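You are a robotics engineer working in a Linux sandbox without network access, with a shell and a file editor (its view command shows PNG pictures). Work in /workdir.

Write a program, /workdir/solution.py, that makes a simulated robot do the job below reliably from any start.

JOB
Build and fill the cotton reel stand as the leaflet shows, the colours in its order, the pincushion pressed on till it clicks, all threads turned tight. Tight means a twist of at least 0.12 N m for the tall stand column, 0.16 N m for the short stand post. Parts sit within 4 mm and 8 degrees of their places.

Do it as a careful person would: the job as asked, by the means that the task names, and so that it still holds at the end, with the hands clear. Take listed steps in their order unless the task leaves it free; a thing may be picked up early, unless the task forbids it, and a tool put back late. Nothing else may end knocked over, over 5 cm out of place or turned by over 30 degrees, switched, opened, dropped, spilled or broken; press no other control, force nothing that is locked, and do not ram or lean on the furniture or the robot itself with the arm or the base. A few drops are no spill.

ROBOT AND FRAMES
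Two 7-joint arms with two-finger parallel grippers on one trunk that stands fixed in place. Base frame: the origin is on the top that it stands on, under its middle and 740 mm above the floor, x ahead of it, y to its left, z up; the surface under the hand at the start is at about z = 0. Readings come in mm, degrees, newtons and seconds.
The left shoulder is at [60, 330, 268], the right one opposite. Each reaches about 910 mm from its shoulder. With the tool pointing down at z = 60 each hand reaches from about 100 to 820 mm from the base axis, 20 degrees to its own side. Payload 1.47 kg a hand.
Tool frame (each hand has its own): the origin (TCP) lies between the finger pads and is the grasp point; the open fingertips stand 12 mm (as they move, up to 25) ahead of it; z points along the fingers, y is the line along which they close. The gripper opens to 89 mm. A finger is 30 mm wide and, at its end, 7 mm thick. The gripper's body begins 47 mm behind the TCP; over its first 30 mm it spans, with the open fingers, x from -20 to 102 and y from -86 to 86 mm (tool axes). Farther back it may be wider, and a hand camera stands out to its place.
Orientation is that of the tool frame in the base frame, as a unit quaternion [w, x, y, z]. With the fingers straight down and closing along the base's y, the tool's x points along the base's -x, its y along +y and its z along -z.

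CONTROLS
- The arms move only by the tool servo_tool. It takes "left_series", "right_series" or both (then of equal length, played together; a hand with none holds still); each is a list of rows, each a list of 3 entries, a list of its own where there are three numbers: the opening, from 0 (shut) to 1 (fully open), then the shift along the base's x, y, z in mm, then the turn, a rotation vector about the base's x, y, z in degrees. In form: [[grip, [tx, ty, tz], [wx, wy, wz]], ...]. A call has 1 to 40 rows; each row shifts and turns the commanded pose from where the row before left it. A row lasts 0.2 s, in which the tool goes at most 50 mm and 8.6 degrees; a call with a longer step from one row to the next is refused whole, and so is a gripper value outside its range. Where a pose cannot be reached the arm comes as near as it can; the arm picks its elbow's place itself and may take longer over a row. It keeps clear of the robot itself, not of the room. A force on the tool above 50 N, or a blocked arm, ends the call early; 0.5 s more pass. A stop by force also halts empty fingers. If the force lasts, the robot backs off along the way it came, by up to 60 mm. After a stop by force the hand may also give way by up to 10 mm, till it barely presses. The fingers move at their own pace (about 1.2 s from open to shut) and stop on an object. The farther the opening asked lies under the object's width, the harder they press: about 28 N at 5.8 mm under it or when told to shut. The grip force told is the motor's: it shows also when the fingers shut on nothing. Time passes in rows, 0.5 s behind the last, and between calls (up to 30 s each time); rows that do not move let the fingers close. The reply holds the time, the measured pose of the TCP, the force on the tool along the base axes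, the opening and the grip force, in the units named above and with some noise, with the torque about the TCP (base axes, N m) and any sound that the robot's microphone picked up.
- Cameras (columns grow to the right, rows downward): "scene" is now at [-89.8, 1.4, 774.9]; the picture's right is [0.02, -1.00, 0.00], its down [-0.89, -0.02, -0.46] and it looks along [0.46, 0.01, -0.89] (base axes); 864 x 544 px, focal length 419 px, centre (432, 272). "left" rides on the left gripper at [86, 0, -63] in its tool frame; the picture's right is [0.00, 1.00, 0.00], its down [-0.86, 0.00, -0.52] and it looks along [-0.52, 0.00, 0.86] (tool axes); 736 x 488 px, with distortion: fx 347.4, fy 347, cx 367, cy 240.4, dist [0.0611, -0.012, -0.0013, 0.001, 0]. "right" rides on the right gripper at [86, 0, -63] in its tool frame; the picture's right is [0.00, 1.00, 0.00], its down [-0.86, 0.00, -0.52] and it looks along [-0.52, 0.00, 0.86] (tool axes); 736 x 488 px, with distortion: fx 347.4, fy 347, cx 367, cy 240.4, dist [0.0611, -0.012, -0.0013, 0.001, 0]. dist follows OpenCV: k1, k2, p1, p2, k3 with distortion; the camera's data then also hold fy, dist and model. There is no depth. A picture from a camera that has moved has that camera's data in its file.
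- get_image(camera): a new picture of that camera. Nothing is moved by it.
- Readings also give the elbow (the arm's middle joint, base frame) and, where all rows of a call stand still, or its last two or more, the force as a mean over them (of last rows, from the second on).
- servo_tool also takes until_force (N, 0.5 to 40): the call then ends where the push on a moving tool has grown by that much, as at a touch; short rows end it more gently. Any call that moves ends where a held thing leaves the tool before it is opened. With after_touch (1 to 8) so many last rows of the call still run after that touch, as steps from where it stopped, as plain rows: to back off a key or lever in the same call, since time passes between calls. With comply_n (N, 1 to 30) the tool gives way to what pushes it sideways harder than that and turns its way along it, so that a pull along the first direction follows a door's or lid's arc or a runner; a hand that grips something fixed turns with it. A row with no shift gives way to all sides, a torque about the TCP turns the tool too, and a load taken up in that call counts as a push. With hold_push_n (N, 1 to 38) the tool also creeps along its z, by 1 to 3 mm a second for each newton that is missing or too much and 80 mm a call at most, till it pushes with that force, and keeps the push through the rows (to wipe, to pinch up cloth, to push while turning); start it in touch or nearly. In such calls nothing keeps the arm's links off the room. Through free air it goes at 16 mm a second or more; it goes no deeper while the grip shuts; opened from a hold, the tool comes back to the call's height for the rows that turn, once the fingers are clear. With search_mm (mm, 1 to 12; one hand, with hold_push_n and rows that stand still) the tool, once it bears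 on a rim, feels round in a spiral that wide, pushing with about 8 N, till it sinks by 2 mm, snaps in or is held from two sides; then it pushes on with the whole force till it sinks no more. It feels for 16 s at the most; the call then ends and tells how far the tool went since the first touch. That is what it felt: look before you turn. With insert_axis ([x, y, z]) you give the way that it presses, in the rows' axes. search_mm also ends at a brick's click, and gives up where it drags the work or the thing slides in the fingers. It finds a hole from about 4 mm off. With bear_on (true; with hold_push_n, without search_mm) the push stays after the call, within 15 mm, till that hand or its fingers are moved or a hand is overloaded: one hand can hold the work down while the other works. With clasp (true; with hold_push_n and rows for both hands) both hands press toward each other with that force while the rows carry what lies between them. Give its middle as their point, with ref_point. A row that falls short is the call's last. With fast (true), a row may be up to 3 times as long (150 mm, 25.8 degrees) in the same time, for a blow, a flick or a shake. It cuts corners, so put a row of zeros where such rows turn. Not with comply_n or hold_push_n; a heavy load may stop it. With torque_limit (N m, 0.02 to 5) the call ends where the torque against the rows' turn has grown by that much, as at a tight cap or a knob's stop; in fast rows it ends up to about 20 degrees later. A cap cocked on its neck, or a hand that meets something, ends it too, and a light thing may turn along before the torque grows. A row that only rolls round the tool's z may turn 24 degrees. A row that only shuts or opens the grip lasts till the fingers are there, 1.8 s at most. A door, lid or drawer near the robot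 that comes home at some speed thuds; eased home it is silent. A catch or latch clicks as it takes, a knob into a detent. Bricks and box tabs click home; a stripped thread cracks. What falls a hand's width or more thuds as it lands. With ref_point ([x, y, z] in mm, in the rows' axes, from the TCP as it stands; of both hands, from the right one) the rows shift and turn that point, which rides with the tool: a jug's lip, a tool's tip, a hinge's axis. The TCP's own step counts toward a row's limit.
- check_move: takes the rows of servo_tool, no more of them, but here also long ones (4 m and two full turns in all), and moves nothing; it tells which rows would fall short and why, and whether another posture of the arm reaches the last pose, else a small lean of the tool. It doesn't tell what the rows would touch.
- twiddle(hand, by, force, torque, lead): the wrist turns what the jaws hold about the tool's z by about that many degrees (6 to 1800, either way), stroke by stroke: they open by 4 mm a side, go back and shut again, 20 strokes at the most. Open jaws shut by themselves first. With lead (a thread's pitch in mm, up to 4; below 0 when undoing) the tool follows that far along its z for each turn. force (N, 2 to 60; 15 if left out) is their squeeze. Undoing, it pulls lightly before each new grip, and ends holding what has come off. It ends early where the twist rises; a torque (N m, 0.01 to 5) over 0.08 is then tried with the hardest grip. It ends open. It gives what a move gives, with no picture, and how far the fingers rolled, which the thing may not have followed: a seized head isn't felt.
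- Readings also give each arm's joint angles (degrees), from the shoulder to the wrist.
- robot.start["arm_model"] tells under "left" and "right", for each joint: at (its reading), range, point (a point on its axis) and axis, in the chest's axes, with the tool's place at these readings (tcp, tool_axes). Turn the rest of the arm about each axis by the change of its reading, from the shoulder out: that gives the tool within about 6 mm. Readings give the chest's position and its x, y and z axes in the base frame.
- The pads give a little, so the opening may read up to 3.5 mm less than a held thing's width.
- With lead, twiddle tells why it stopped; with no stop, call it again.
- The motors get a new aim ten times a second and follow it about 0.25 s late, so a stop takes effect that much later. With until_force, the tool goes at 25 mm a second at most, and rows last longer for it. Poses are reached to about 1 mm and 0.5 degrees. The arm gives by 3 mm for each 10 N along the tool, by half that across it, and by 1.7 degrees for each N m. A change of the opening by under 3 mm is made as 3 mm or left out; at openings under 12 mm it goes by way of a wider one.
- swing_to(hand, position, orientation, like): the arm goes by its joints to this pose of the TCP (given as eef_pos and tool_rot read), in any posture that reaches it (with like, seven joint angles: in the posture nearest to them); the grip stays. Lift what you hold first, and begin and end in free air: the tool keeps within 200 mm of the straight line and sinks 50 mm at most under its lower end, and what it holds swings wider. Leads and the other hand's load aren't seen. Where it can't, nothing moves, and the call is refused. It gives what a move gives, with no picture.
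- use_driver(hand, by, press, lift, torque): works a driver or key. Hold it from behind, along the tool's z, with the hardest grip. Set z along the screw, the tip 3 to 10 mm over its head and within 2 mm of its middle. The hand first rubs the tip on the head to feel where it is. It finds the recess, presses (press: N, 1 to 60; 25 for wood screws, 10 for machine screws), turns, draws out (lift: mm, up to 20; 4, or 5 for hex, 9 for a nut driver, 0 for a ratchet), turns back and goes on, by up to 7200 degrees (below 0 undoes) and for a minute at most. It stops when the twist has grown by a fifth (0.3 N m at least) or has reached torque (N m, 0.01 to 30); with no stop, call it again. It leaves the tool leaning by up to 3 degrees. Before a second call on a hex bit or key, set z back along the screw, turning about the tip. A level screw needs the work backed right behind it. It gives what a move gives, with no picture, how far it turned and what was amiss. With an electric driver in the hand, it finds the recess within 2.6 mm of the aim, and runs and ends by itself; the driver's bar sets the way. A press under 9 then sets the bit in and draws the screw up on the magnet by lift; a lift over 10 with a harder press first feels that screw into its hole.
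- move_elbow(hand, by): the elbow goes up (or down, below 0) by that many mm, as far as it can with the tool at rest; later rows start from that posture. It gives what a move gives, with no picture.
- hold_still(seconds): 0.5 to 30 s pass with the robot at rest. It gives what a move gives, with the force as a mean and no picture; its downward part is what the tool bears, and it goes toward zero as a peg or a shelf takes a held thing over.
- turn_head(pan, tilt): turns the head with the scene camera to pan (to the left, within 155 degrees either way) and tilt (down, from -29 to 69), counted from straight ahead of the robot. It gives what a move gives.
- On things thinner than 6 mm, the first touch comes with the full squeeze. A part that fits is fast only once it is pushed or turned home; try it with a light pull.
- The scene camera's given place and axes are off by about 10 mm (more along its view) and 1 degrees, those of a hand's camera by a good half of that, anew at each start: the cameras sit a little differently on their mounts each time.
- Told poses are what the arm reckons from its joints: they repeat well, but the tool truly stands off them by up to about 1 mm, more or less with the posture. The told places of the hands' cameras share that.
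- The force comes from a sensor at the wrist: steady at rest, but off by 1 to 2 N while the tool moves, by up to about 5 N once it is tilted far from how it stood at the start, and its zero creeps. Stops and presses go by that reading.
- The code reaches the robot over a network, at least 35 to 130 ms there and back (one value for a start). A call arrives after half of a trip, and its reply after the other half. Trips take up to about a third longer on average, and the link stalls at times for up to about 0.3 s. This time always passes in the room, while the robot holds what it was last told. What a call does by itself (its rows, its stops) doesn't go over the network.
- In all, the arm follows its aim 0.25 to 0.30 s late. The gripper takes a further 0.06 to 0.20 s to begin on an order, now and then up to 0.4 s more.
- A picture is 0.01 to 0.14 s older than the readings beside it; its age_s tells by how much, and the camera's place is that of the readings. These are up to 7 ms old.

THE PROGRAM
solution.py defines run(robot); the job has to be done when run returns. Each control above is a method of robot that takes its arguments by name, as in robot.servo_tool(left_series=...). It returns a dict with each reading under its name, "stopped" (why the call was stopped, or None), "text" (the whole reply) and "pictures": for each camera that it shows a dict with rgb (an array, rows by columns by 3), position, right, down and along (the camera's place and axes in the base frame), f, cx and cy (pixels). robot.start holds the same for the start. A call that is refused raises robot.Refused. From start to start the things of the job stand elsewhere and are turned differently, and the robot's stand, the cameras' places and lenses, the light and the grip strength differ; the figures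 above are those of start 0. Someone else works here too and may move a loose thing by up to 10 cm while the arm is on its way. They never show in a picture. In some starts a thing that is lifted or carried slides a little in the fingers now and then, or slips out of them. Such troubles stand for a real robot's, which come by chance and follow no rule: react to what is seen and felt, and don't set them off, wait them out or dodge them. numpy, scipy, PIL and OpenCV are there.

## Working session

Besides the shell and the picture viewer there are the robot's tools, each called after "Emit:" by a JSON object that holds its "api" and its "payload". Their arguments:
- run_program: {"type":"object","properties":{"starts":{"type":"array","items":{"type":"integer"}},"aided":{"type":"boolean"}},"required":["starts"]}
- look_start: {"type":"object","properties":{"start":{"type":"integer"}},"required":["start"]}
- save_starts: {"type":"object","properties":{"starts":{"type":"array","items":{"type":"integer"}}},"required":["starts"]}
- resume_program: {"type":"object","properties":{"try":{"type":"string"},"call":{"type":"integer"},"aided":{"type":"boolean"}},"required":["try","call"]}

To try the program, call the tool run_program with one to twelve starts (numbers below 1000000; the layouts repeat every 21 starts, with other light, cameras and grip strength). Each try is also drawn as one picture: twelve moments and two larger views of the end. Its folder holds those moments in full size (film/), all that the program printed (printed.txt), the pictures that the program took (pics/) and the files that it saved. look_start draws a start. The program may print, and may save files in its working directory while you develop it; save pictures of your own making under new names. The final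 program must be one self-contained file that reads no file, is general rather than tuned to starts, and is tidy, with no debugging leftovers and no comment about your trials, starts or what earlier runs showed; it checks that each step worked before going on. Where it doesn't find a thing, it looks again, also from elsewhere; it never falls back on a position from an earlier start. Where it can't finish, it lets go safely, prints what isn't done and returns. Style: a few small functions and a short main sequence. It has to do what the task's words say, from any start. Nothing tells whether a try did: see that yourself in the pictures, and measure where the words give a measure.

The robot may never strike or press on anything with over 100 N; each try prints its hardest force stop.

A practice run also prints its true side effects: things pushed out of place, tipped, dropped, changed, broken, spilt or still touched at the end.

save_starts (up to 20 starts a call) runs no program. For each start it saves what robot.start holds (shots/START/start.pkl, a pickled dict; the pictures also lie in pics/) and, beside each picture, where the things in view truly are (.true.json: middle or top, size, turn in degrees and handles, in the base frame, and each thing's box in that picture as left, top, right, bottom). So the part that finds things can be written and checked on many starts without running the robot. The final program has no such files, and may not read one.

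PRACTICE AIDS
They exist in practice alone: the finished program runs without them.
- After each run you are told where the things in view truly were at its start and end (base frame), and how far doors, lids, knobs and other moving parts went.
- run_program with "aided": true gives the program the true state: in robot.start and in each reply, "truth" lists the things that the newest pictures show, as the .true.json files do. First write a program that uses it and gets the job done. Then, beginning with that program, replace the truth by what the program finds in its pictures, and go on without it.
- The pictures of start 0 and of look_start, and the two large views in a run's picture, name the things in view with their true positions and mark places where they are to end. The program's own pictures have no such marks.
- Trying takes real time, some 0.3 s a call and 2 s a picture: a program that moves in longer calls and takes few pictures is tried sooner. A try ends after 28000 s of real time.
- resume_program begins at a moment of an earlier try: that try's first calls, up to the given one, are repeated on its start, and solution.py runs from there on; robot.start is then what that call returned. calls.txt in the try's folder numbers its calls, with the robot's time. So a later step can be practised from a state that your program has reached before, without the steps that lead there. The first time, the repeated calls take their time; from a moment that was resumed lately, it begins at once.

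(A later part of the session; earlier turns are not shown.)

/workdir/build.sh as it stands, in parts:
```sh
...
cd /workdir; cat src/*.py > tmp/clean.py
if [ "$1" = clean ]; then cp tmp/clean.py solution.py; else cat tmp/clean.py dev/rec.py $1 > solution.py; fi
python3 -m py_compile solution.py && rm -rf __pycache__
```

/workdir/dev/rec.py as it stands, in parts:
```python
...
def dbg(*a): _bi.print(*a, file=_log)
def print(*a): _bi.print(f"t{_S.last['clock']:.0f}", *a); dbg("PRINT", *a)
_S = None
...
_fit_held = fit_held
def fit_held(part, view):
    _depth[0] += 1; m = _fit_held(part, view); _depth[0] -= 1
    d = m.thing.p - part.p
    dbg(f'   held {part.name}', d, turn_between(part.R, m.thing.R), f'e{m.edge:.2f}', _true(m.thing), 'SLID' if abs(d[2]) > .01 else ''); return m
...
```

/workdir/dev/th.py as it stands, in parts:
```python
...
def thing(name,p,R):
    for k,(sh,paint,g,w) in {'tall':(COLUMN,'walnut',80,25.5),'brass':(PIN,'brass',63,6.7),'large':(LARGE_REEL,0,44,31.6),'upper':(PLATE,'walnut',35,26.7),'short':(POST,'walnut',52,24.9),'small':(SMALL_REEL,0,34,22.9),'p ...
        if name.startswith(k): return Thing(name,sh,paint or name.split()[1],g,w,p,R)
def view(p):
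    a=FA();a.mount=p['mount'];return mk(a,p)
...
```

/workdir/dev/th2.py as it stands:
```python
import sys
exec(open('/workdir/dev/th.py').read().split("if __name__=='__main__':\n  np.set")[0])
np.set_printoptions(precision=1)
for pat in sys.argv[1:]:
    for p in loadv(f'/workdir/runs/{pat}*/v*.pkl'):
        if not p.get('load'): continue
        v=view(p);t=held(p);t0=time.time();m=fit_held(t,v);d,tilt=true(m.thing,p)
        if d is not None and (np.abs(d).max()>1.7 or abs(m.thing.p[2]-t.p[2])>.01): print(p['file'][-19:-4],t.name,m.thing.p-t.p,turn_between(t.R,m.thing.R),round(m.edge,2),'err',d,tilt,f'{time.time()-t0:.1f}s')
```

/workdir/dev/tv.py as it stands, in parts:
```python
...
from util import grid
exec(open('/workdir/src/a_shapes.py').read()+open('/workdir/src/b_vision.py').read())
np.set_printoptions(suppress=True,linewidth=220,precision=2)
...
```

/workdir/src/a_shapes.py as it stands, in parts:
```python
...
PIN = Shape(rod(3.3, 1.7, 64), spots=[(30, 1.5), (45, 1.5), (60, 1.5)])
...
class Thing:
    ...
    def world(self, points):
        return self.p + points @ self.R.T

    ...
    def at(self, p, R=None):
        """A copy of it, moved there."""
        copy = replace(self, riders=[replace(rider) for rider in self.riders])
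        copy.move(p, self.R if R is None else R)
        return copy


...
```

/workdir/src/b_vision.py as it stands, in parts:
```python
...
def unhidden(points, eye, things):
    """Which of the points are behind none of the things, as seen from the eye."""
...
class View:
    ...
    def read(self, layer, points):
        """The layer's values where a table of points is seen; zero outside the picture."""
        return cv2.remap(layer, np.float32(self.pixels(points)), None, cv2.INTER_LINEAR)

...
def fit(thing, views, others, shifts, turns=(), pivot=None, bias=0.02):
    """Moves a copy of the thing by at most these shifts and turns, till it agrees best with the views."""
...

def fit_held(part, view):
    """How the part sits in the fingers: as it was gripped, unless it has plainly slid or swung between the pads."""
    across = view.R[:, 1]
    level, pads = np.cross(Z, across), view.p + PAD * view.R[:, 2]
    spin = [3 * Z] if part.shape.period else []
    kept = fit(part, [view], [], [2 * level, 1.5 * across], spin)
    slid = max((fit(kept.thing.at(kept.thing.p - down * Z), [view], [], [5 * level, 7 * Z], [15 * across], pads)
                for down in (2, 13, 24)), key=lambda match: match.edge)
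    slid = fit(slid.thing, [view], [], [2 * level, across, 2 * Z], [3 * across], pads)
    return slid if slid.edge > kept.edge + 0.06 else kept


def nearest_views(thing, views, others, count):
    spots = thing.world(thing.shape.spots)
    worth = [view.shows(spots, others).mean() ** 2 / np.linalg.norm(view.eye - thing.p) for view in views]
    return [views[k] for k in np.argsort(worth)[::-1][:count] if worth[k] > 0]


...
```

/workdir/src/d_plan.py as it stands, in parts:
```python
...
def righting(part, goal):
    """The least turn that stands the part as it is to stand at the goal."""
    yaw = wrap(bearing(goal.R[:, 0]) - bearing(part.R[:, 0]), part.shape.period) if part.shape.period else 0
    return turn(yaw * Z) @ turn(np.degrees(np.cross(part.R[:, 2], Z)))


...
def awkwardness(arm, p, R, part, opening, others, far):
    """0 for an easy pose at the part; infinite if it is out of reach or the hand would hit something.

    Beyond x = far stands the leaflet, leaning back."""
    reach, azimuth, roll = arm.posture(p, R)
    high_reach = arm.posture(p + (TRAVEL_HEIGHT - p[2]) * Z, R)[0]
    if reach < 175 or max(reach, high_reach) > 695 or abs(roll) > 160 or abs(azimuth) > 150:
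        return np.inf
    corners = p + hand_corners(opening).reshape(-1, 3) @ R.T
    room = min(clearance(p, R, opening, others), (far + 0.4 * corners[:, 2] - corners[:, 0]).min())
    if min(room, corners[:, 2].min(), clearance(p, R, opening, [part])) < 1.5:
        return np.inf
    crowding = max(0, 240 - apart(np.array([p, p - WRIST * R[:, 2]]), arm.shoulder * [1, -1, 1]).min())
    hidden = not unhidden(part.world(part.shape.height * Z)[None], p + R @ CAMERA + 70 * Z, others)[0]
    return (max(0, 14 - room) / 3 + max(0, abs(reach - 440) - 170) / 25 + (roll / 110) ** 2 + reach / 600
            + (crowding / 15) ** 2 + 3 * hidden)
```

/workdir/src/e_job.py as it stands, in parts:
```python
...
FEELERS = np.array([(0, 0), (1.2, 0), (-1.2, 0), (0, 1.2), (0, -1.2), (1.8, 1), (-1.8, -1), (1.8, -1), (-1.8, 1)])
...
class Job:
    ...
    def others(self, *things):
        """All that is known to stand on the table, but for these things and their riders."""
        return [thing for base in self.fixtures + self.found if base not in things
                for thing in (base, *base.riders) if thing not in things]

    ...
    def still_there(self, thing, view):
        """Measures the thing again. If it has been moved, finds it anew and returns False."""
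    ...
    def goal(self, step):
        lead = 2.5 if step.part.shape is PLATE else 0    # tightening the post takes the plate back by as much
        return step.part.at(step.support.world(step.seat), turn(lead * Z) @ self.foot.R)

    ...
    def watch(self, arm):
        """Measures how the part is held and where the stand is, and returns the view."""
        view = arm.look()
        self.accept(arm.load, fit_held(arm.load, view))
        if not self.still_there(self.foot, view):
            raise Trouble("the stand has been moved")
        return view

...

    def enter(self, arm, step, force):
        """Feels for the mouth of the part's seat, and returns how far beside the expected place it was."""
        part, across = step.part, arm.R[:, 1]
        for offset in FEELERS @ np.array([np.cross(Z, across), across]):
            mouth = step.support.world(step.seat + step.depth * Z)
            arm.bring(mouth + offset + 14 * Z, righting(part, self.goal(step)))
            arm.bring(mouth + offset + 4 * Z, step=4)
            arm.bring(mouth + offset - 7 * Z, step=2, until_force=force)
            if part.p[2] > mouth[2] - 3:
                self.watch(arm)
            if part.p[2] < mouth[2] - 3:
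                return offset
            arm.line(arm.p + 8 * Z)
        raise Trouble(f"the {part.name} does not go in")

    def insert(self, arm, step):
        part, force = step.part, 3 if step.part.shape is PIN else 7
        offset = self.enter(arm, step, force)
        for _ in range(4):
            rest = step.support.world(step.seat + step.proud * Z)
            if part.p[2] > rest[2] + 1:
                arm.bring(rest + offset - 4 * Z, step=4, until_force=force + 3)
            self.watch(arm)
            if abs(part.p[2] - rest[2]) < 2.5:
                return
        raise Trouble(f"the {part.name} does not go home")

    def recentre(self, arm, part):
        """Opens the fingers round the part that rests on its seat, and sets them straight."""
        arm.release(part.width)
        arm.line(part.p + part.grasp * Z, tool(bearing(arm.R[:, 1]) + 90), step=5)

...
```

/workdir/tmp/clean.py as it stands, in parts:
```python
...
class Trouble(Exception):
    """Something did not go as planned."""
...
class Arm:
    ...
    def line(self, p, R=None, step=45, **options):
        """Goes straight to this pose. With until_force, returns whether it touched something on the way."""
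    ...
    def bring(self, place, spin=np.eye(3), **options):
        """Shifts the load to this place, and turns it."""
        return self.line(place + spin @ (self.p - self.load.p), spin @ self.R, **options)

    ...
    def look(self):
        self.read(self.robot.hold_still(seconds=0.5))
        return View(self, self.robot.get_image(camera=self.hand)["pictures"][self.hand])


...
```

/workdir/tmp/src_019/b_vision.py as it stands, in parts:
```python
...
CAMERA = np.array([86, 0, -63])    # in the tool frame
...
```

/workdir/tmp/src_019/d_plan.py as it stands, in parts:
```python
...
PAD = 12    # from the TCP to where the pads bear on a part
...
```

View /workdir/tmp/a.png

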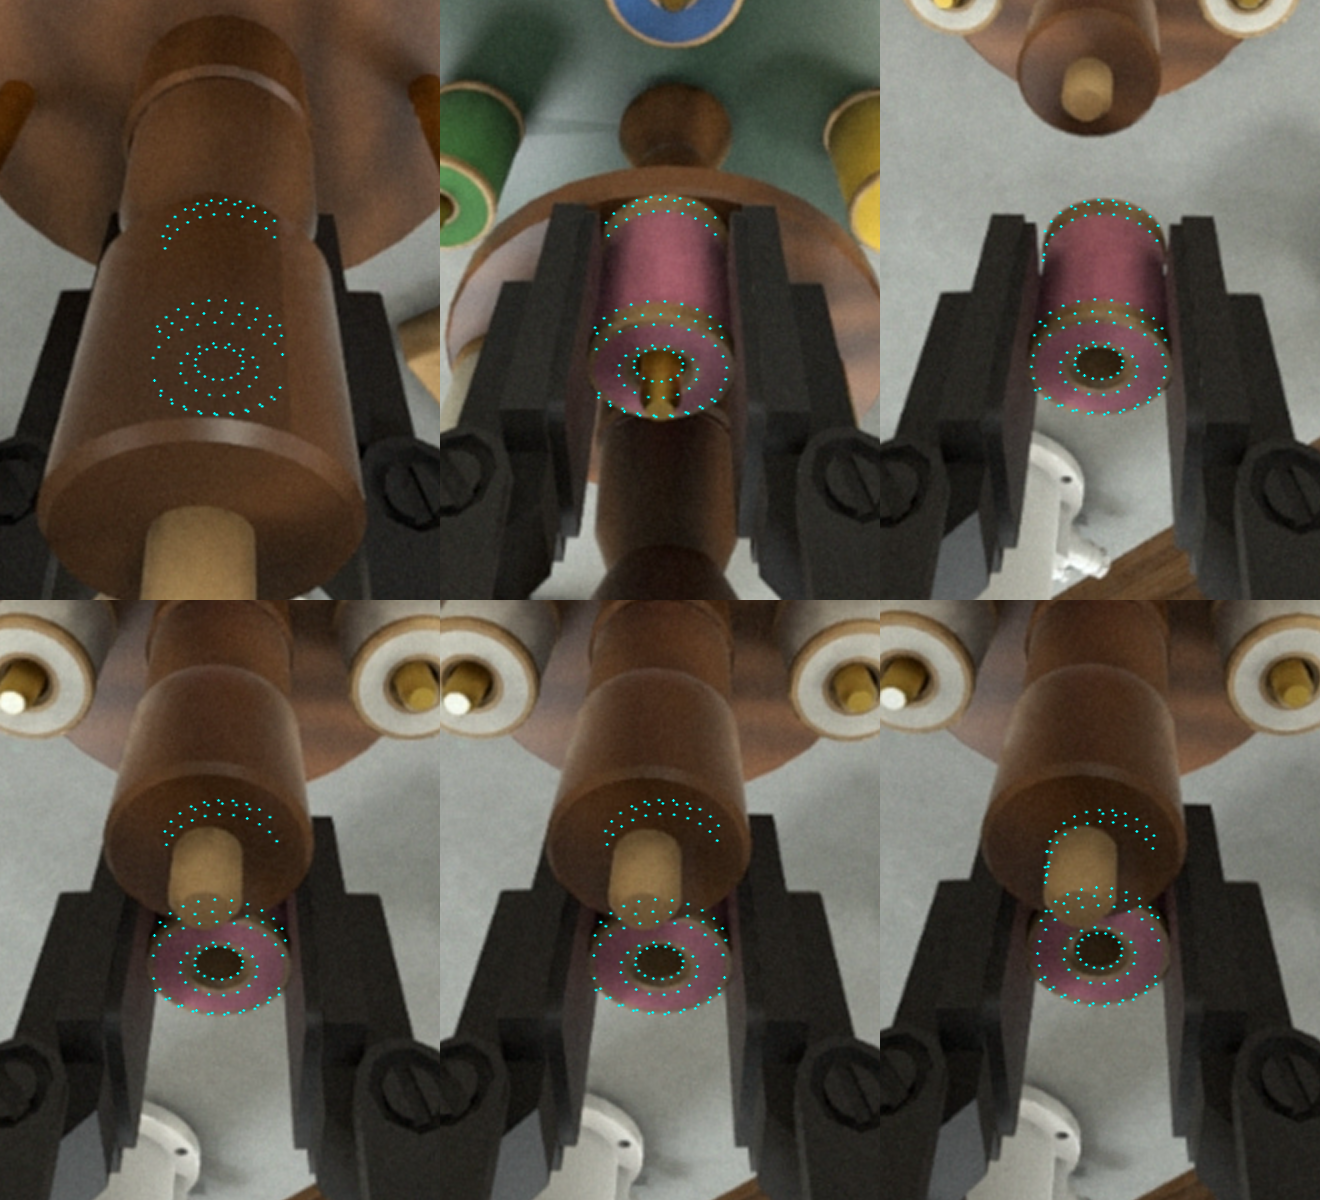

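```bash
cd /workdir && python3 - <<'E'
s=open('src/b_vision.py').read()
a=s.index("def fit_held(");b=s.index("def nearest_views(")
s=s[:a]+'''def fit_held(part, view, others):
    """How the part sits in the fingers: as it was gripped, unless it has plainly slid or swung between the pads."""
    across, pads = view.R[:, 1], view.p + PAD * view.R[:, 2]
    level = np.cross(Z, across)
    kept = fit(part, [view], others, [2 * level, 1.5 * across], [3 * Z] if part.shape.period else [])
    slid = max((fit(kept.thing.at(kept.thing.p - down * Z), [view], others, [5 * level, 7 * Z], [15 * across], pads)
                for down in (2, 13, 24)), key=lambda match: match.edge)
    slid = fit(slid.thing, [view], others, [2 * level, across, 2 * Z], [3 * across], pads)
    return slid if slid.edge > max(kept.edge + 0.06, 0.33) else kept


'''+s[b:]
open('src/b_vision.py','w').write(s)
s=open('src/d_plan.py').read()
s=s.replace("hidden = not unhidden(part.world(part.shape.height * Z)[None], p + R @ CAMERA + 70 * Z, others)[0]",
 "hidden = 1 - unhidden(part.world(part.shape.spots), p + R @ CAMERA, others).mean()")
s=s.replace("+ 3 * hidden)","+ 4 * hidden)")
open('src/d_plan.py','w').write(s)
s=open('src/e_job.py').read()
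s=s.replace("fit_held(arm.load, view))","fit_held(arm.load, view, self.others(arm.load)))")
a=s.index("    def enter(");b=s.index("    def recentre(")
s=s[:a]+'''    def enter(self, arm, step, force):
        """Feels for the mouth of the part's seat, and returns how far beside the expected place it was."""
        part, across = step.part, arm.R[:, 1]
        mouth = step.support.world(step.seat + step.depth * Z)
        for offset in FEELERS @ np.array([np.cross(Z, across), across]):
            arm.bring(mouth + offset + 14 * Z, righting(part, self.goal(step)))
            arm.bring(mouth + offset + 4 * Z, step=4)
            arm.bring(mouth + offset - 7 * Z, step=2, until_force=force)
            if part.p[2] < mouth[2] - 3:
                return offset
            arm.line(arm.p + 16 * Z, step=8)
            self.watch(arm)
        raise Trouble(f"the {part.name} does not go in")

    def insert(self, arm, step):
        part, force = step.part, 3 if step.part.shape is PIN else 7
        offset, rest = self.enter(arm, step, force), step.support.world(step.seat + step.proud * Z)
        for _ in range(3):
            if part.p[2] > rest[2] + 1.5:
                arm.bring(rest + offset - 4 * Z, step=4, until_force=force + 3)
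        if part.p[2] > rest[2] + 2.5:
            raise Trouble(f"the {part.name} does not go home")
        if not self.still_there(self.foot, arm.look()):
            raise Trouble("the stand has been moved")

'''+s[b:]
open('src/e_job.py','w').write(s)
s=open('dev/rec.py').read()
s=s.replace("def fit_held(part, view):","def fit_held(part, view, *a):").replace("_fit_held(part, view)","_fit_held(part, view, *a)")
s=s.replace("""dbg("PRINT", *a)""","""dbg("PRINT", *a); assert 'not to be found' not in str(a[0]) or 'CRASH' in a""")
open('dev/rec.py','w').write(s)
s=open('dev/th2.py').read()
s=s.replace("fit_held(t,v)","fit_held(t,v,[thing(*u) for u in p['things'] if np.abs(u[1]-t.p).max()>0])")
open('dev/th2.py','w').write(s)
E
./build.sh; python3 dev/th2.py 021 | cut -c1-150
```

```text
start56/v0095_l tall stand column [ 0.4 -0.3 -0. ] [0. 0. 0.] 0.48 err [-1.3  1.8 -0.8] 0 0.2s
start56/v0353_l large red reel [-2.9 -0.8 -0.6] [-0.2  1.2  0. ] 0.57 err [0.3 0.4 0.5] 0 0.2s
start56/v0404_l upper tier plate [-0.1 -0.5 -2.5] [-0.3  0.   1.5] 0.45 err [0.4 0.7 0.1] 0 0.3s
start56/v0505_l small pink reel [0.1 0.1 1.6] [-2.2 -1.9  0. ] 0.44 err [-0.2 -1.   0.4] 0 0.1s
start56/v0588_l small pink reel [0.2 0.1 0. ] [0. 0. 0.] 0.46 err [ 5.6 -6.4  6.5] 5 0.1s
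start56/v0591_l small pink reel [-0.3  0.2  1.1] [3.3 2.9 0. ] 0.48 err [ 4.8 -6.4  5.3] 8 0.1s
start56/v0594_l small pink reel [ 0.7 -0.5  0. ] [0. 0. 0.] 0.31 err [ 4.7 -5.9  6.6] 18 0.1s
start56/v0597_l small pink reel [ 0.1 -0.7 -0. ] [0. 0. 0.] 0.46 err [ 6.2 -7.   7.4] 20 0.1s
start56/v0603_l small pink reel [ 5.1 -3.9  6.3] [-3.1 -4.6  0. ] 0.43 err [ 1.1 -0.9  4.5] 3 0.1s
start56/v0609_l small pink reel [ 0.4 -0.1  2.7] [2.  2.9 0. ] 0.55 err [ 0.3 -0.6  1.9] 4 0.1s
start56/v0612_l small pink reel [-0.1 -0.2 -0. ] [0. 0. 0.] 0.55 err [ 0.2 -0.4  2.1] 4 0.1s
start56/v0615_l small pink reel [ 0.2 -0.3 -0. ] [0. 0. 0.] 0.54 err [-0.1 -0.5  2.4] 5 0.1s
start56/v0618_l small pink reel [ 0.1 -0.1  0. ] [0. 0. 0.] 0.52 err [-0.1 -0.1  2.4] 5 0.1s
start56/v0624_l small pink reel [-0.  -0.1 -0. ] [0. 0. 0.] 0.49 err [ 0.4 -0.6  2.1] 2 0.1s
```

Emit:
{"api": "run_program", "payload": {"starts": [46,47,48,49,50,51,52,58], "aided": true}}

```text
start 46: the program ran to its end; ended at 1058 s after 652 calls; force stops 0; side effects: none; picture: runs/022_start46/film.png
truly, at the start (base frame, mm): iron stand foot middle [277.0, -10.0, 16.0], turned -93.0 degrees; brass reel pin middle [364.0, 251.0, 37.0], turned 84.0 degrees; brass reel pin middle [360.0, 217.0, 37.0], turned 84.0 degrees; brass reel pin middle [356.0, 184.0, 37.0], turned 84.0 degrees; brass reel pin middle [352.0, 150.0, 37.0], turned 84.0 degrees; large cotton reel middle [444.0, 115.0, 21.0], turned -77.0 degrees; upper tier plate middle [436.0, -2.0, 21.0], turned -178.0 degrees; small cotton reel middle [354.0, -226.0, 14.0], turned -170.0 degrees; small cotton reel middle [78.0, -185.0, 14.0], turned -119.0 degrees; small cotton reel middle [407.0, -226.0, 14.0], turned -76.0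 degrees; tall stand column middle [375.0, -163.0, 61.0], turned -134.0 degrees; short stand post middle [419.0, -100.0, 31.0], turned -77.0 degrees; pincushion middle [336.0, -293.0, 18.0], turned -57.0 degrees; pin block middle [358.0, 200.0, 11.0], turned -96.0 degrees; reel stand leaflet middle [638.0, -16.0, 133.0], turned -89.0 degrees
truly, at the end (base frame, mm): iron stand foot middle [277.0, -10.0, 16.0], turned -93.0 degrees; brass reel pin middle [319.0, -58.0, 38.0], turned 87.0 degrees; brass reel pin middle [229.0, -52.0, 38.0], turned 57.0 degrees; brass reel pin middle [234.0, 38.0, 38.0], turned 87.0 degrees; large cotton reel middle [320.0, -57.0, 41.0], turned -180.0 degrees; large cotton reel middle [325.0, 32.0, 41.0], turned -17.0 degrees; large cotton reel middle [234.0, 38.0, 41.0], turned 180.0 degrees; large cotton reel middle [230.0, -52.0, 41.0], turned -65.0 degrees; upper tier plate middle [276.0, -10.0, 126.0], turned 179.0 degrees; small cotton reel middle [299.0, -33.0, 127.0], turned 141.0 degrees; small cotton reel middle [253.0, -33.0, 127.0], turned 84.0 degrees; small cotton reel middle [254.0, 13.0, 127.0], turned -78.0 degrees; small cotton reel middle [301.0, 13.0, 127.0], turned -34.0 degrees; tall stand column middle [277.0, -10.0, 81.0], turned -108.0 degrees; short stand post middle [277.0, -10.0, 162.0], turned -86.0 degrees
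t440 the large green reel has been moved
t850 the small white reel has been moved
t1058 the stand is built

start 47: the program ran to its end; ended at 1058 s after 646 calls; force stops 0; side effects: none; picture: runs/022_start47/film.png
truly, at the start (base frame, mm): iron stand foot middle [303.0, -129.0, 16.0], turned -99.0 degrees; brass reel pin middle [383.0, 109.0, 37.0], turned 67.0 degrees; brass reel pin middle [370.0, 78.0, 37.0], turned 67.0 degrees; brass reel pin middle [356.0, 46.0, 37.0], turned 67.0 degrees; brass reel pin middle [343.0, 15.0, 37.0], turned 67.0 degrees; large cotton reel middle [272.0, 155.0, 21.0], turned 37.0 degrees; large cotton reel middle [307.0, 221.0, 21.0], turned -141.0 degrees; large cotton reel middle [262.0, 11.0, 21.0], turned 177.0 degrees; large cotton reel middle [133.0, 89.0, 21.0], turned 90.0 degrees; upper tier plate middle [441.0, -318.0, 21.0], turned 175.0 degrees; small cotton reel middle [75.0, -102.0, 14.0], turned -68.0 degrees; small cotton reel middle [54.0, -201.0, 14.0], turned 158.0 degrees; small cotton reel middle [266.0, -296.0, 14.0], turned 51.0 degrees; small cotton reel middle [444.0, -399.0, 14.0], turned 133.0 degrees; short stand post middle [136.0, -163.0, 31.0], turned -112.0 degrees; pincushion middle [271.0, -357.0, 18.0], turned -39.0 degrees
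truly, at the end (base frame, mm): iron stand foot middle [303.0, -130.0, 16.0], turned -99.0 degrees; brass reel pin middle [340.0, -182.0, 38.0], turned -9.0 degrees; brass reel pin middle [251.0, -167.0, 38.0], turned 66.0 degrees; brass reel pin middle [355.0, -93.0, 38.0], turned 5.0 degrees; large cotton reel middle [341.0, -181.0, 41.0], turned 65.0 degrees; large cotton reel middle [355.0, -92.0, 41.0], turned 135.0 degrees; large cotton reel middle [266.0, -79.0, 41.0], turned 153.0 degrees; large cotton reel middle [251.0, -168.0, 41.0], turned 21.0 degrees; upper tier plate middle [303.0, -130.0, 126.0], turned 173.0 degrees; small cotton reel middle [323.0, -156.0, 127.0], turned -17.0 degrees; small cotton reel middle [277.0, -151.0, 127.0], turned -76.0 degrees; small cotton reel middle [283.0, -105.0, 127.0], turned -108.0 degrees; small cotton reel middle [329.0, -109.0, 127.0], turned -116.0 degrees; tall stand column middle [303.0, -130.0, 81.0], turned 145.0 degrees; short stand post middle [303.0, -130.0, 162.0], turned -156.0 degrees; pincushion middle [303.0, -130.0, 202.0], turned 12.0 degrees
t491 the large blue reel has been moved
t1058 the stand is built

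start 48: the program ran to its end; ended at 999 s after 622 calls; force stops 0; side effects: none; picture: runs/022_start48/film.png
truly, at the start (base frame, mm): iron stand foot middle [261.0, -18.0, 16.0], turned -90.0 degrees; brass reel pin middle [305.0, 254.0, 37.0], turned 76.0 degrees; brass reel pin middle [297.0, 221.0, 37.0], turned 76.0 degrees; brass reel pin middle [289.0, 188.0, 37.0], turned 76.0 degrees; brass reel pin middle [280.0, 155.0, 37.0], turned 76.0 degrees; large cotton reel middle [427.0, 55.0, 21.0], turned -13.0 degrees; large cotton reel middle [469.0, 200.0, 21.0], turned -31.0 degrees; large cotton reel middle [157.0, 216.0, 21.0], turned -2.0 degrees; upper tier plate middle [430.0, -33.0, 21.0], turned 80.0 degrees; small cotton reel middle [476.0, -231.0, 14.0], turned -170.0 degrees; small cotton reel middle [355.0, -169.0, 14.0], turned 150.0 degrees; short stand post middle [320.0, -238.0, 31.0], turned -76.0 degrees; pincushion middle [432.0, -172.0, 18.0], turned -156.0 degrees; reel stand leaflet middle [630.0, -105.0, 133.0], turned -95.0 degrees; pin block middle [293.0, 205.0, 11.0], turned -104.0 degrees
truly, at the end (base frame, mm): iron stand foot middle [261.0, -19.0, 16.0], turned -89.0 degrees; brass reel pin middle [307.0, -63.0, 38.0], turned 40.0 degrees; brass reel pin middle [216.0, -65.0, 38.0], turned 51.0 degrees; brass reel pin middle [306.0, 27.0, 38.0], turned 61.0 degrees; large cotton reel middle [307.0, -64.0, 41.0], turned -44.0 degrees; large cotton reel middle [307.0, 27.0, 41.0], turned -72.0 degrees; large cotton reel middle [215.0, 27.0, 41.0], turned 30.0 degrees; large cotton reel middle [216.0, -66.0, 41.0], turned -46.0 degrees; upper tier plate middle [261.0, -19.0, 126.0],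 turned 93.0 degrees; small cotton reel middle [237.0, 3.0, 127.0], turned -97.0 degrees; small cotton reel middle [286.0, -41.0, 127.0], turned 20.0 degrees; small cotton reel middle [283.0, 6.0, 127.0], turned 180.0 degrees; tall stand column middle [261.0, -19.0, 81.0], turned 33.0 degrees; short stand post middle [261.0, -19.0, 162.0], turned -66.0 degrees
t999 the stand is built

start 49: the program ran to its end; ended at 1036 s after 599 calls; force stops 0; side effects: none; picture: runs/022_start49/film.png
truly, at the start (base frame, mm): iron stand foot middle [241.0, 34.0, 16.0], turned -91.0 degrees; brass reel pin middle [326.0, 287.0, 37.0], turned 81.0 degrees; brass reel pin middle [321.0, 253.0, 37.0], turned 81.0 degrees; brass reel pin middle [316.0, 220.0, 37.0], turned 81.0 degrees; brass reel pin middle [311.0, 186.0, 37.0], turned 81.0 degrees; large cotton reel middle [127.0, 192.0, 21.0], turned -175.0 degrees; large cotton reel middle [403.0, 254.0, 21.0], turned 91.0 degrees; large cotton reel middle [52.0, 230.0, 21.0], turned -70.0 degrees; large cotton reel middle [211.0, 267.0, 21.0], turned 174.0 degrees; upper tier plate middle [410.0, -3.0, 21.0], turned -80.0 degrees; small cotton reel middle [361.0, -231.0, 14.0], turned 95.0 degrees; small cotton reel middle [443.0, -151.0, 14.0], turned 156.0 degrees; small cotton reel middle [363.0, -345.0, 14.0], turned 111.0 degrees; small cotton reel middle [378.0, -113.0, 14.0], turned -44.0 degrees; tall stand column middle [120.0, -143.0, 61.0], turned -112.0 degrees; short stand post middle [93.0, 7.0, 31.0], turned 84.0 degrees
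truly, at the end (base frame, mm): iron stand foot middle [241.0, 34.0, 16.0], turned -91.0 degrees; brass reel pin middle [285.0, -12.0, 38.0], turned 73.0 degrees; brass reel pin middle [195.0, -11.0, 38.0], turned 59.0 degrees; brass reel pin middle [287.0, 78.0, 38.0], turned 59.0 degrees; large cotton reel middle [285.0, -12.0, 41.0], turned -145.0 degrees; large cotton reel middle [286.0, 79.0, 41.0], turned 30.0 degrees; large cotton reel middle [195.0, 79.0, 41.0], turned 65.0 degrees; large cotton reel middle [194.0, -11.0, 41.0], turned 99.0 degrees; upper tier plate middle [241.0, 34.0, 126.0], turned -90.0 degrees; small cotton reel middle [264.0, 11.0, 127.0], turned 49.0 degrees; small cotton reel middle [263.0, 58.0, 127.0], turned 49.0 degrees; small cotton reel middle [218.0, 58.0, 127.0], turned -130.0 degrees; small cotton reel middle [218.0, 11.0, 127.0], turned -105.0 degrees; tall stand column middle [241.0, 34.0, 81.0], turned -128.0 degrees; short stand post middle [241.0, 34.0, 162.0], turned 48.0 degrees; pincushion middle [241.0, 34.0, 202.0], turned 17.0 degrees
t1036 the stand is built

start 50: the program ran to its end; ended at 1020 s after 603 calls; force stops 0; side effects: none; picture: runs/022_start50/film.png
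truly, at the start (base frame, mm): iron stand foot middle [306.0, -26.0, 16.0], turned -107.0 degrees; brass reel pin middle [407.0, 257.0, 37.0], turned 99.0 degrees; brass reel pin middle [412.0, 224.0, 37.0], turned 99.0 degrees; brass reel pin middle [418.0, 190.0, 37.0], turned 99.0 degrees; brass reel pin middle [423.0, 157.0, 37.0], turned 99.0 degrees; large cotton reel middle [253.0, 206.0, 21.0], turned 34.0 degrees; large cotton reel middle [311.0, 276.0, 21.0], turned -125.0 degrees; large cotton reel middle [67.0, 181.0, 21.0], turned 14.0 degrees; upper tier plate middle [437.0, -217.0, 21.0], turned 61.0 degrees; small cotton reel middle [314.0, 143.0, 14.0], turned 50.0 degrees; small cotton reel middle [277.0, -206.0, 14.0], turned 9.0 degrees; small cotton reel middle [116.0, -100.0, 14.0], turned 58.0 degrees; tall stand column middle [461.0, 41.0, 61.0], turned 6.0 degrees; short stand post middle [510.0, -62.0, 31.0], turned -70.0 degrees; pincushion middle [274.0, -269.0, 18.0], turned 126.0 degrees; pin block middle [415.0, 207.0, 11.0], turned -81.0 degrees
truly, at the end (base frame, mm): iron stand foot middle [306.0, -26.0, 16.0], turned -107.0 degrees; brass reel pin middle [276.0, 30.0, 38.0], turned 133.0 degrees; brass reel pin middle [250.0, -56.0, 38.0], turned 179.0 degrees; brass reel pin middle [337.0, -82.0, 38.0], turned 89.0 degrees; large cotton reel middle [337.0, -82.0, 41.0], turned 47.0 degrees; large cotton reel middle [276.0, 31.0, 41.0], turned 1.0 degrees; large cotton reel middle [251.0, -57.0, 41.0], turned -18.0 degrees; upper tier plate middle [307.0, -26.0, 126.0], turned 76.0 degrees; small cotton reel middle [324.0, -55.0, 127.0], turned 33.0 degrees; small cotton reel middle [279.0, -44.0, 127.0], turned 11.0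 degrees; tall stand column middle [306.0, -26.0, 81.0], turned -26.0 degrees; short stand post middle [306.0, -26.0, 162.0], turned -15.0 degrees
t1020 the stand is built

start 51: the program ran to its end; ended at 1130 s after 694 calls; force stops 0; side effects: none; picture: runs/022_start51/film.png
truly, at the start (base frame, mm): iron stand foot middle [153.0, -15.0, 16.0], turned 95.0 degrees; brass reel pin middle [381.0, 199.0, 37.0], turned 95.0 degrees; brass reel pin middle [384.0, 165.0, 37.0], turned 95.0 degrees; brass reel pin middle [386.0, 131.0, 37.0], turned 95.0 degrees; brass reel pin middle [389.0, 97.0, 37.0], turned 95.0 degrees; large cotton reel middle [270.0, 147.0, 21.0], turned 173.0 degrees; large cotton reel middle [401.0, -65.0, 21.0], turned 11.0 degrees; large cotton reel middle [344.0, -73.0, 21.0], turned 91.0 degrees; upper tier plate middle [403.0, -174.0, 21.0], turned 170.0 degrees; small cotton reel middle [328.0, 97.0, 14.0], turned -79.0 degrees; small cotton reel middle [315.0, -198.0, 14.0], turned 157.0 degrees; small cotton reel middle [500.0, -39.0, 14.0], turned -115.0 degrees; tall stand column middle [482.0, 193.0, 61.0], turned 49.0 degrees; short stand post middle [361.0, 32.0, 31.0], turned 123.0 degrees; pincushion middle [206.0, -253.0, 18.0], turned 168.0 degrees; pin block middle [385.0, 148.0, 11.0], turned -85.0 degrees
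truly, at the end (base frame, mm): iron stand foot middle [153.0, -15.0, 16.0], turned 96.0 degrees; large cotton reel middle [103.0, 25.0, 41.0], turned 46.0 degrees; large cotton reel middle [112.0, -63.0, 41.0], turned 141.0 degrees; small cotton reel middle [500.0, -39.0, 14.0], turned -115.0 degrees; pincushion middle [206.0, -253.0, 18.0], turned 168.0 degrees
t929 the small white reel has been moved
t978 the small white reel has been moved
t1028 the small white reel has been moved
t1074 the small white reel has been moved
t1121 the small white reel has been moved
t1130 not done: small white reel, small pink reel, pincushion

start 52: the program ran to its end; ended at 1143 s after 682 calls; force stops 0; side effects: none; picture: runs/022_start52/film.png
truly, at the start (base frame, mm): iron stand foot middle [316.0, 53.0, 16.0], turned -73.0 degrees; brass reel pin middle [369.0, 302.0, 37.0], turned 75.0 degrees; brass reel pin middle [360.0, 270.0, 37.0], turned 75.0 degrees; brass reel pin middle [351.0, 237.0, 37.0], turned 75.0 degrees; brass reel pin middle [343.0, 204.0, 37.0], turned 75.0 degrees; large cotton reel middle [287.0, 362.0, 21.0], turned -68.0 degrees; large cotton reel middle [176.0, 280.0, 21.0], turned 137.0 degrees; large cotton reel middle [475.0, 123.0, 21.0], turned -132.0 degrees; upper tier plate middle [465.0, 270.0, 21.0], turned 85.0 degrees; small cotton reel middle [134.0, -36.0, 14.0], turned -174.0 degrees; small cotton reel middle [154.0, 23.0, 14.0], turned -7.0 degrees; small cotton reel middle [388.0, -258.0, 14.0], turned -160.0 degrees; tall stand column middle [233.0, 212.0, 61.0], turned 125.0 degrees; short stand post middle [493.0, -24.0, 31.0], turned 72.0 degrees; pincushion middle [170.0, -95.0, 18.0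], turned -88.0 degrees; pin block middle [356.0, 253.0, 11.0], turned -105.0 degrees
truly, at the end (base frame, mm): iron stand foot middle [316.0, 53.0, 16.0], turned -73.0 degrees; brass reel pin middle [372.0, 23.0, 38.0], turned 76.0 degrees; brass reel pin middle [286.0, -3.0, 38.0], turned -73.0 degrees; brass reel pin middle [346.0, 110.0, 38.0], turned 77.0 degrees; large cotton reel middle [371.0, 23.0, 41.0], turned -81.0 degrees; large cotton reel middle [347.0, 110.0, 41.0], turned 164.0 degrees; large cotton reel middle [261.0, 84.0, 41.0], turned 52.0 degrees; large cotton reel middle [286.0, -3.0, 41.0], turned -161.0 degrees; upper tier plate middle [316.0, 54.0, 126.0], turned 18.0 degrees; small cotton reel middle [346.0, 38.0, 127.0], turned -113.0 degrees; small cotton reel middle [301.0, 24.0, 127.0], turned -29.0 degrees; small cotton reel middle [331.0, 84.0, 127.0], turned -66.0 degrees; tall stand column middle [316.0, 53.0, 81.0], turned 112.0 degrees; short stand post middle [316.0, 53.0, 162.0], turned 157.0 degrees; pincushion middle [316.0, 53.0, 202.0], turned -56.0 degrees
t449 the large green reel has been moved
t640 the upper tier plate slipped out of the fingers
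t645 the upper tier plate has been moved
t659 the upper tier plate slipped out of the fingers
t999 the small white reel slipped out of the fingers
t1143 the stand is built

start 58: the program ran to its end; ended at 1032 s after 647 calls; force stops 0; side effects: none; picture: runs/022_start58/film.png
truly, at the start (base frame, mm): iron stand foot middle [228.0, 130.0, 16.0], turned -90.0 degrees; brass reel pin middle [296.0, 363.0, 37.0], turned 83.0 degrees; brass reel pin middle [292.0, 329.0, 37.0], turned 83.0 degrees; brass reel pin middle [289.0, 295.0, 37.0], turned 83.0 degrees; brass reel pin middle [285.0, 261.0, 37.0], turned 83.0 degrees; large cotton reel middle [199.0, -19.0, 21.0], turned -155.0 degrees; large cotton reel middle [213.0, 286.0, 21.0], turned -87.0 degrees; large cotton reel middle [283.0, 481.0, 21.0], turned 17.0 degrees; large cotton reel middle [106.0, 425.0, 21.0], turned 168.0 degrees; upper tier plate middle [395.0, 167.0, 21.0], turned 180.0 degrees; small cotton reel middle [64.0, 49.0, 14.0], turned 178.0 degrees; small cotton reel middle [284.0, -21.0, 14.0], turned 27.0 degrees; tall stand column middle [352.0, -19.0, 61.0], turned 103.0 degrees; pincushion middle [343.0, -99.0, 18.0], turned -25.0 degrees; reel stand leaflet middle [594.0, 152.0, 133.0], turned -88.0 degrees; pin block middle [291.0, 312.0, 11.0], turned -97.0 degrees
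truly, at the end (base frame, mm): iron stand foot middle [228.0, 130.0, 16.0], turned -90.0 degrees; brass reel pin middle [273.0, 175.0, 38.0], turned 30.0 degrees; brass reel pin middle [183.0, 85.0, 38.0], turned 61.0 degrees; brass reel pin middle [273.0, 85.0, 38.0], turned 90.0 degrees; large cotton reel middle [273.0, 86.0, 41.0], turned -110.0 degrees; large cotton reel middle [273.0, 175.0, 41.0], turned -73.0 degrees; large cotton reel middle [183.0, 175.0, 41.0], turned -88.0 degrees; large cotton reel middle [183.0, 85.0, 41.0], turned 48.0 degrees; upper tier plate middle [228.0, 130.0, 126.0], turned -178.0 degrees; small cotton reel middle [203.0, 152.0, 127.0], turned 0.0 degrees; small cotton reel middle [204.0, 106.0, 127.0], turned -17.0 degrees; small cotton reel middle [252.0, 107.0, 127.0], turned 57.0 degrees; small cotton reel middle [250.0, 154.0, 127.0], turned -30.0 degrees; tall stand column middle [228.0, 130.0, 81.0], turned 103.0 degrees; short stand post middle [228.0, 130.0, 162.0], turned -133.0 degrees; pincushion middle [228.0, 130.0, 202.0], turned -10.0 degrees
t614 the fingers missed the short stand post
t628 the fingers missed the short stand post
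t641 the fingers missed the short stand post
t1032 the stand is built
```

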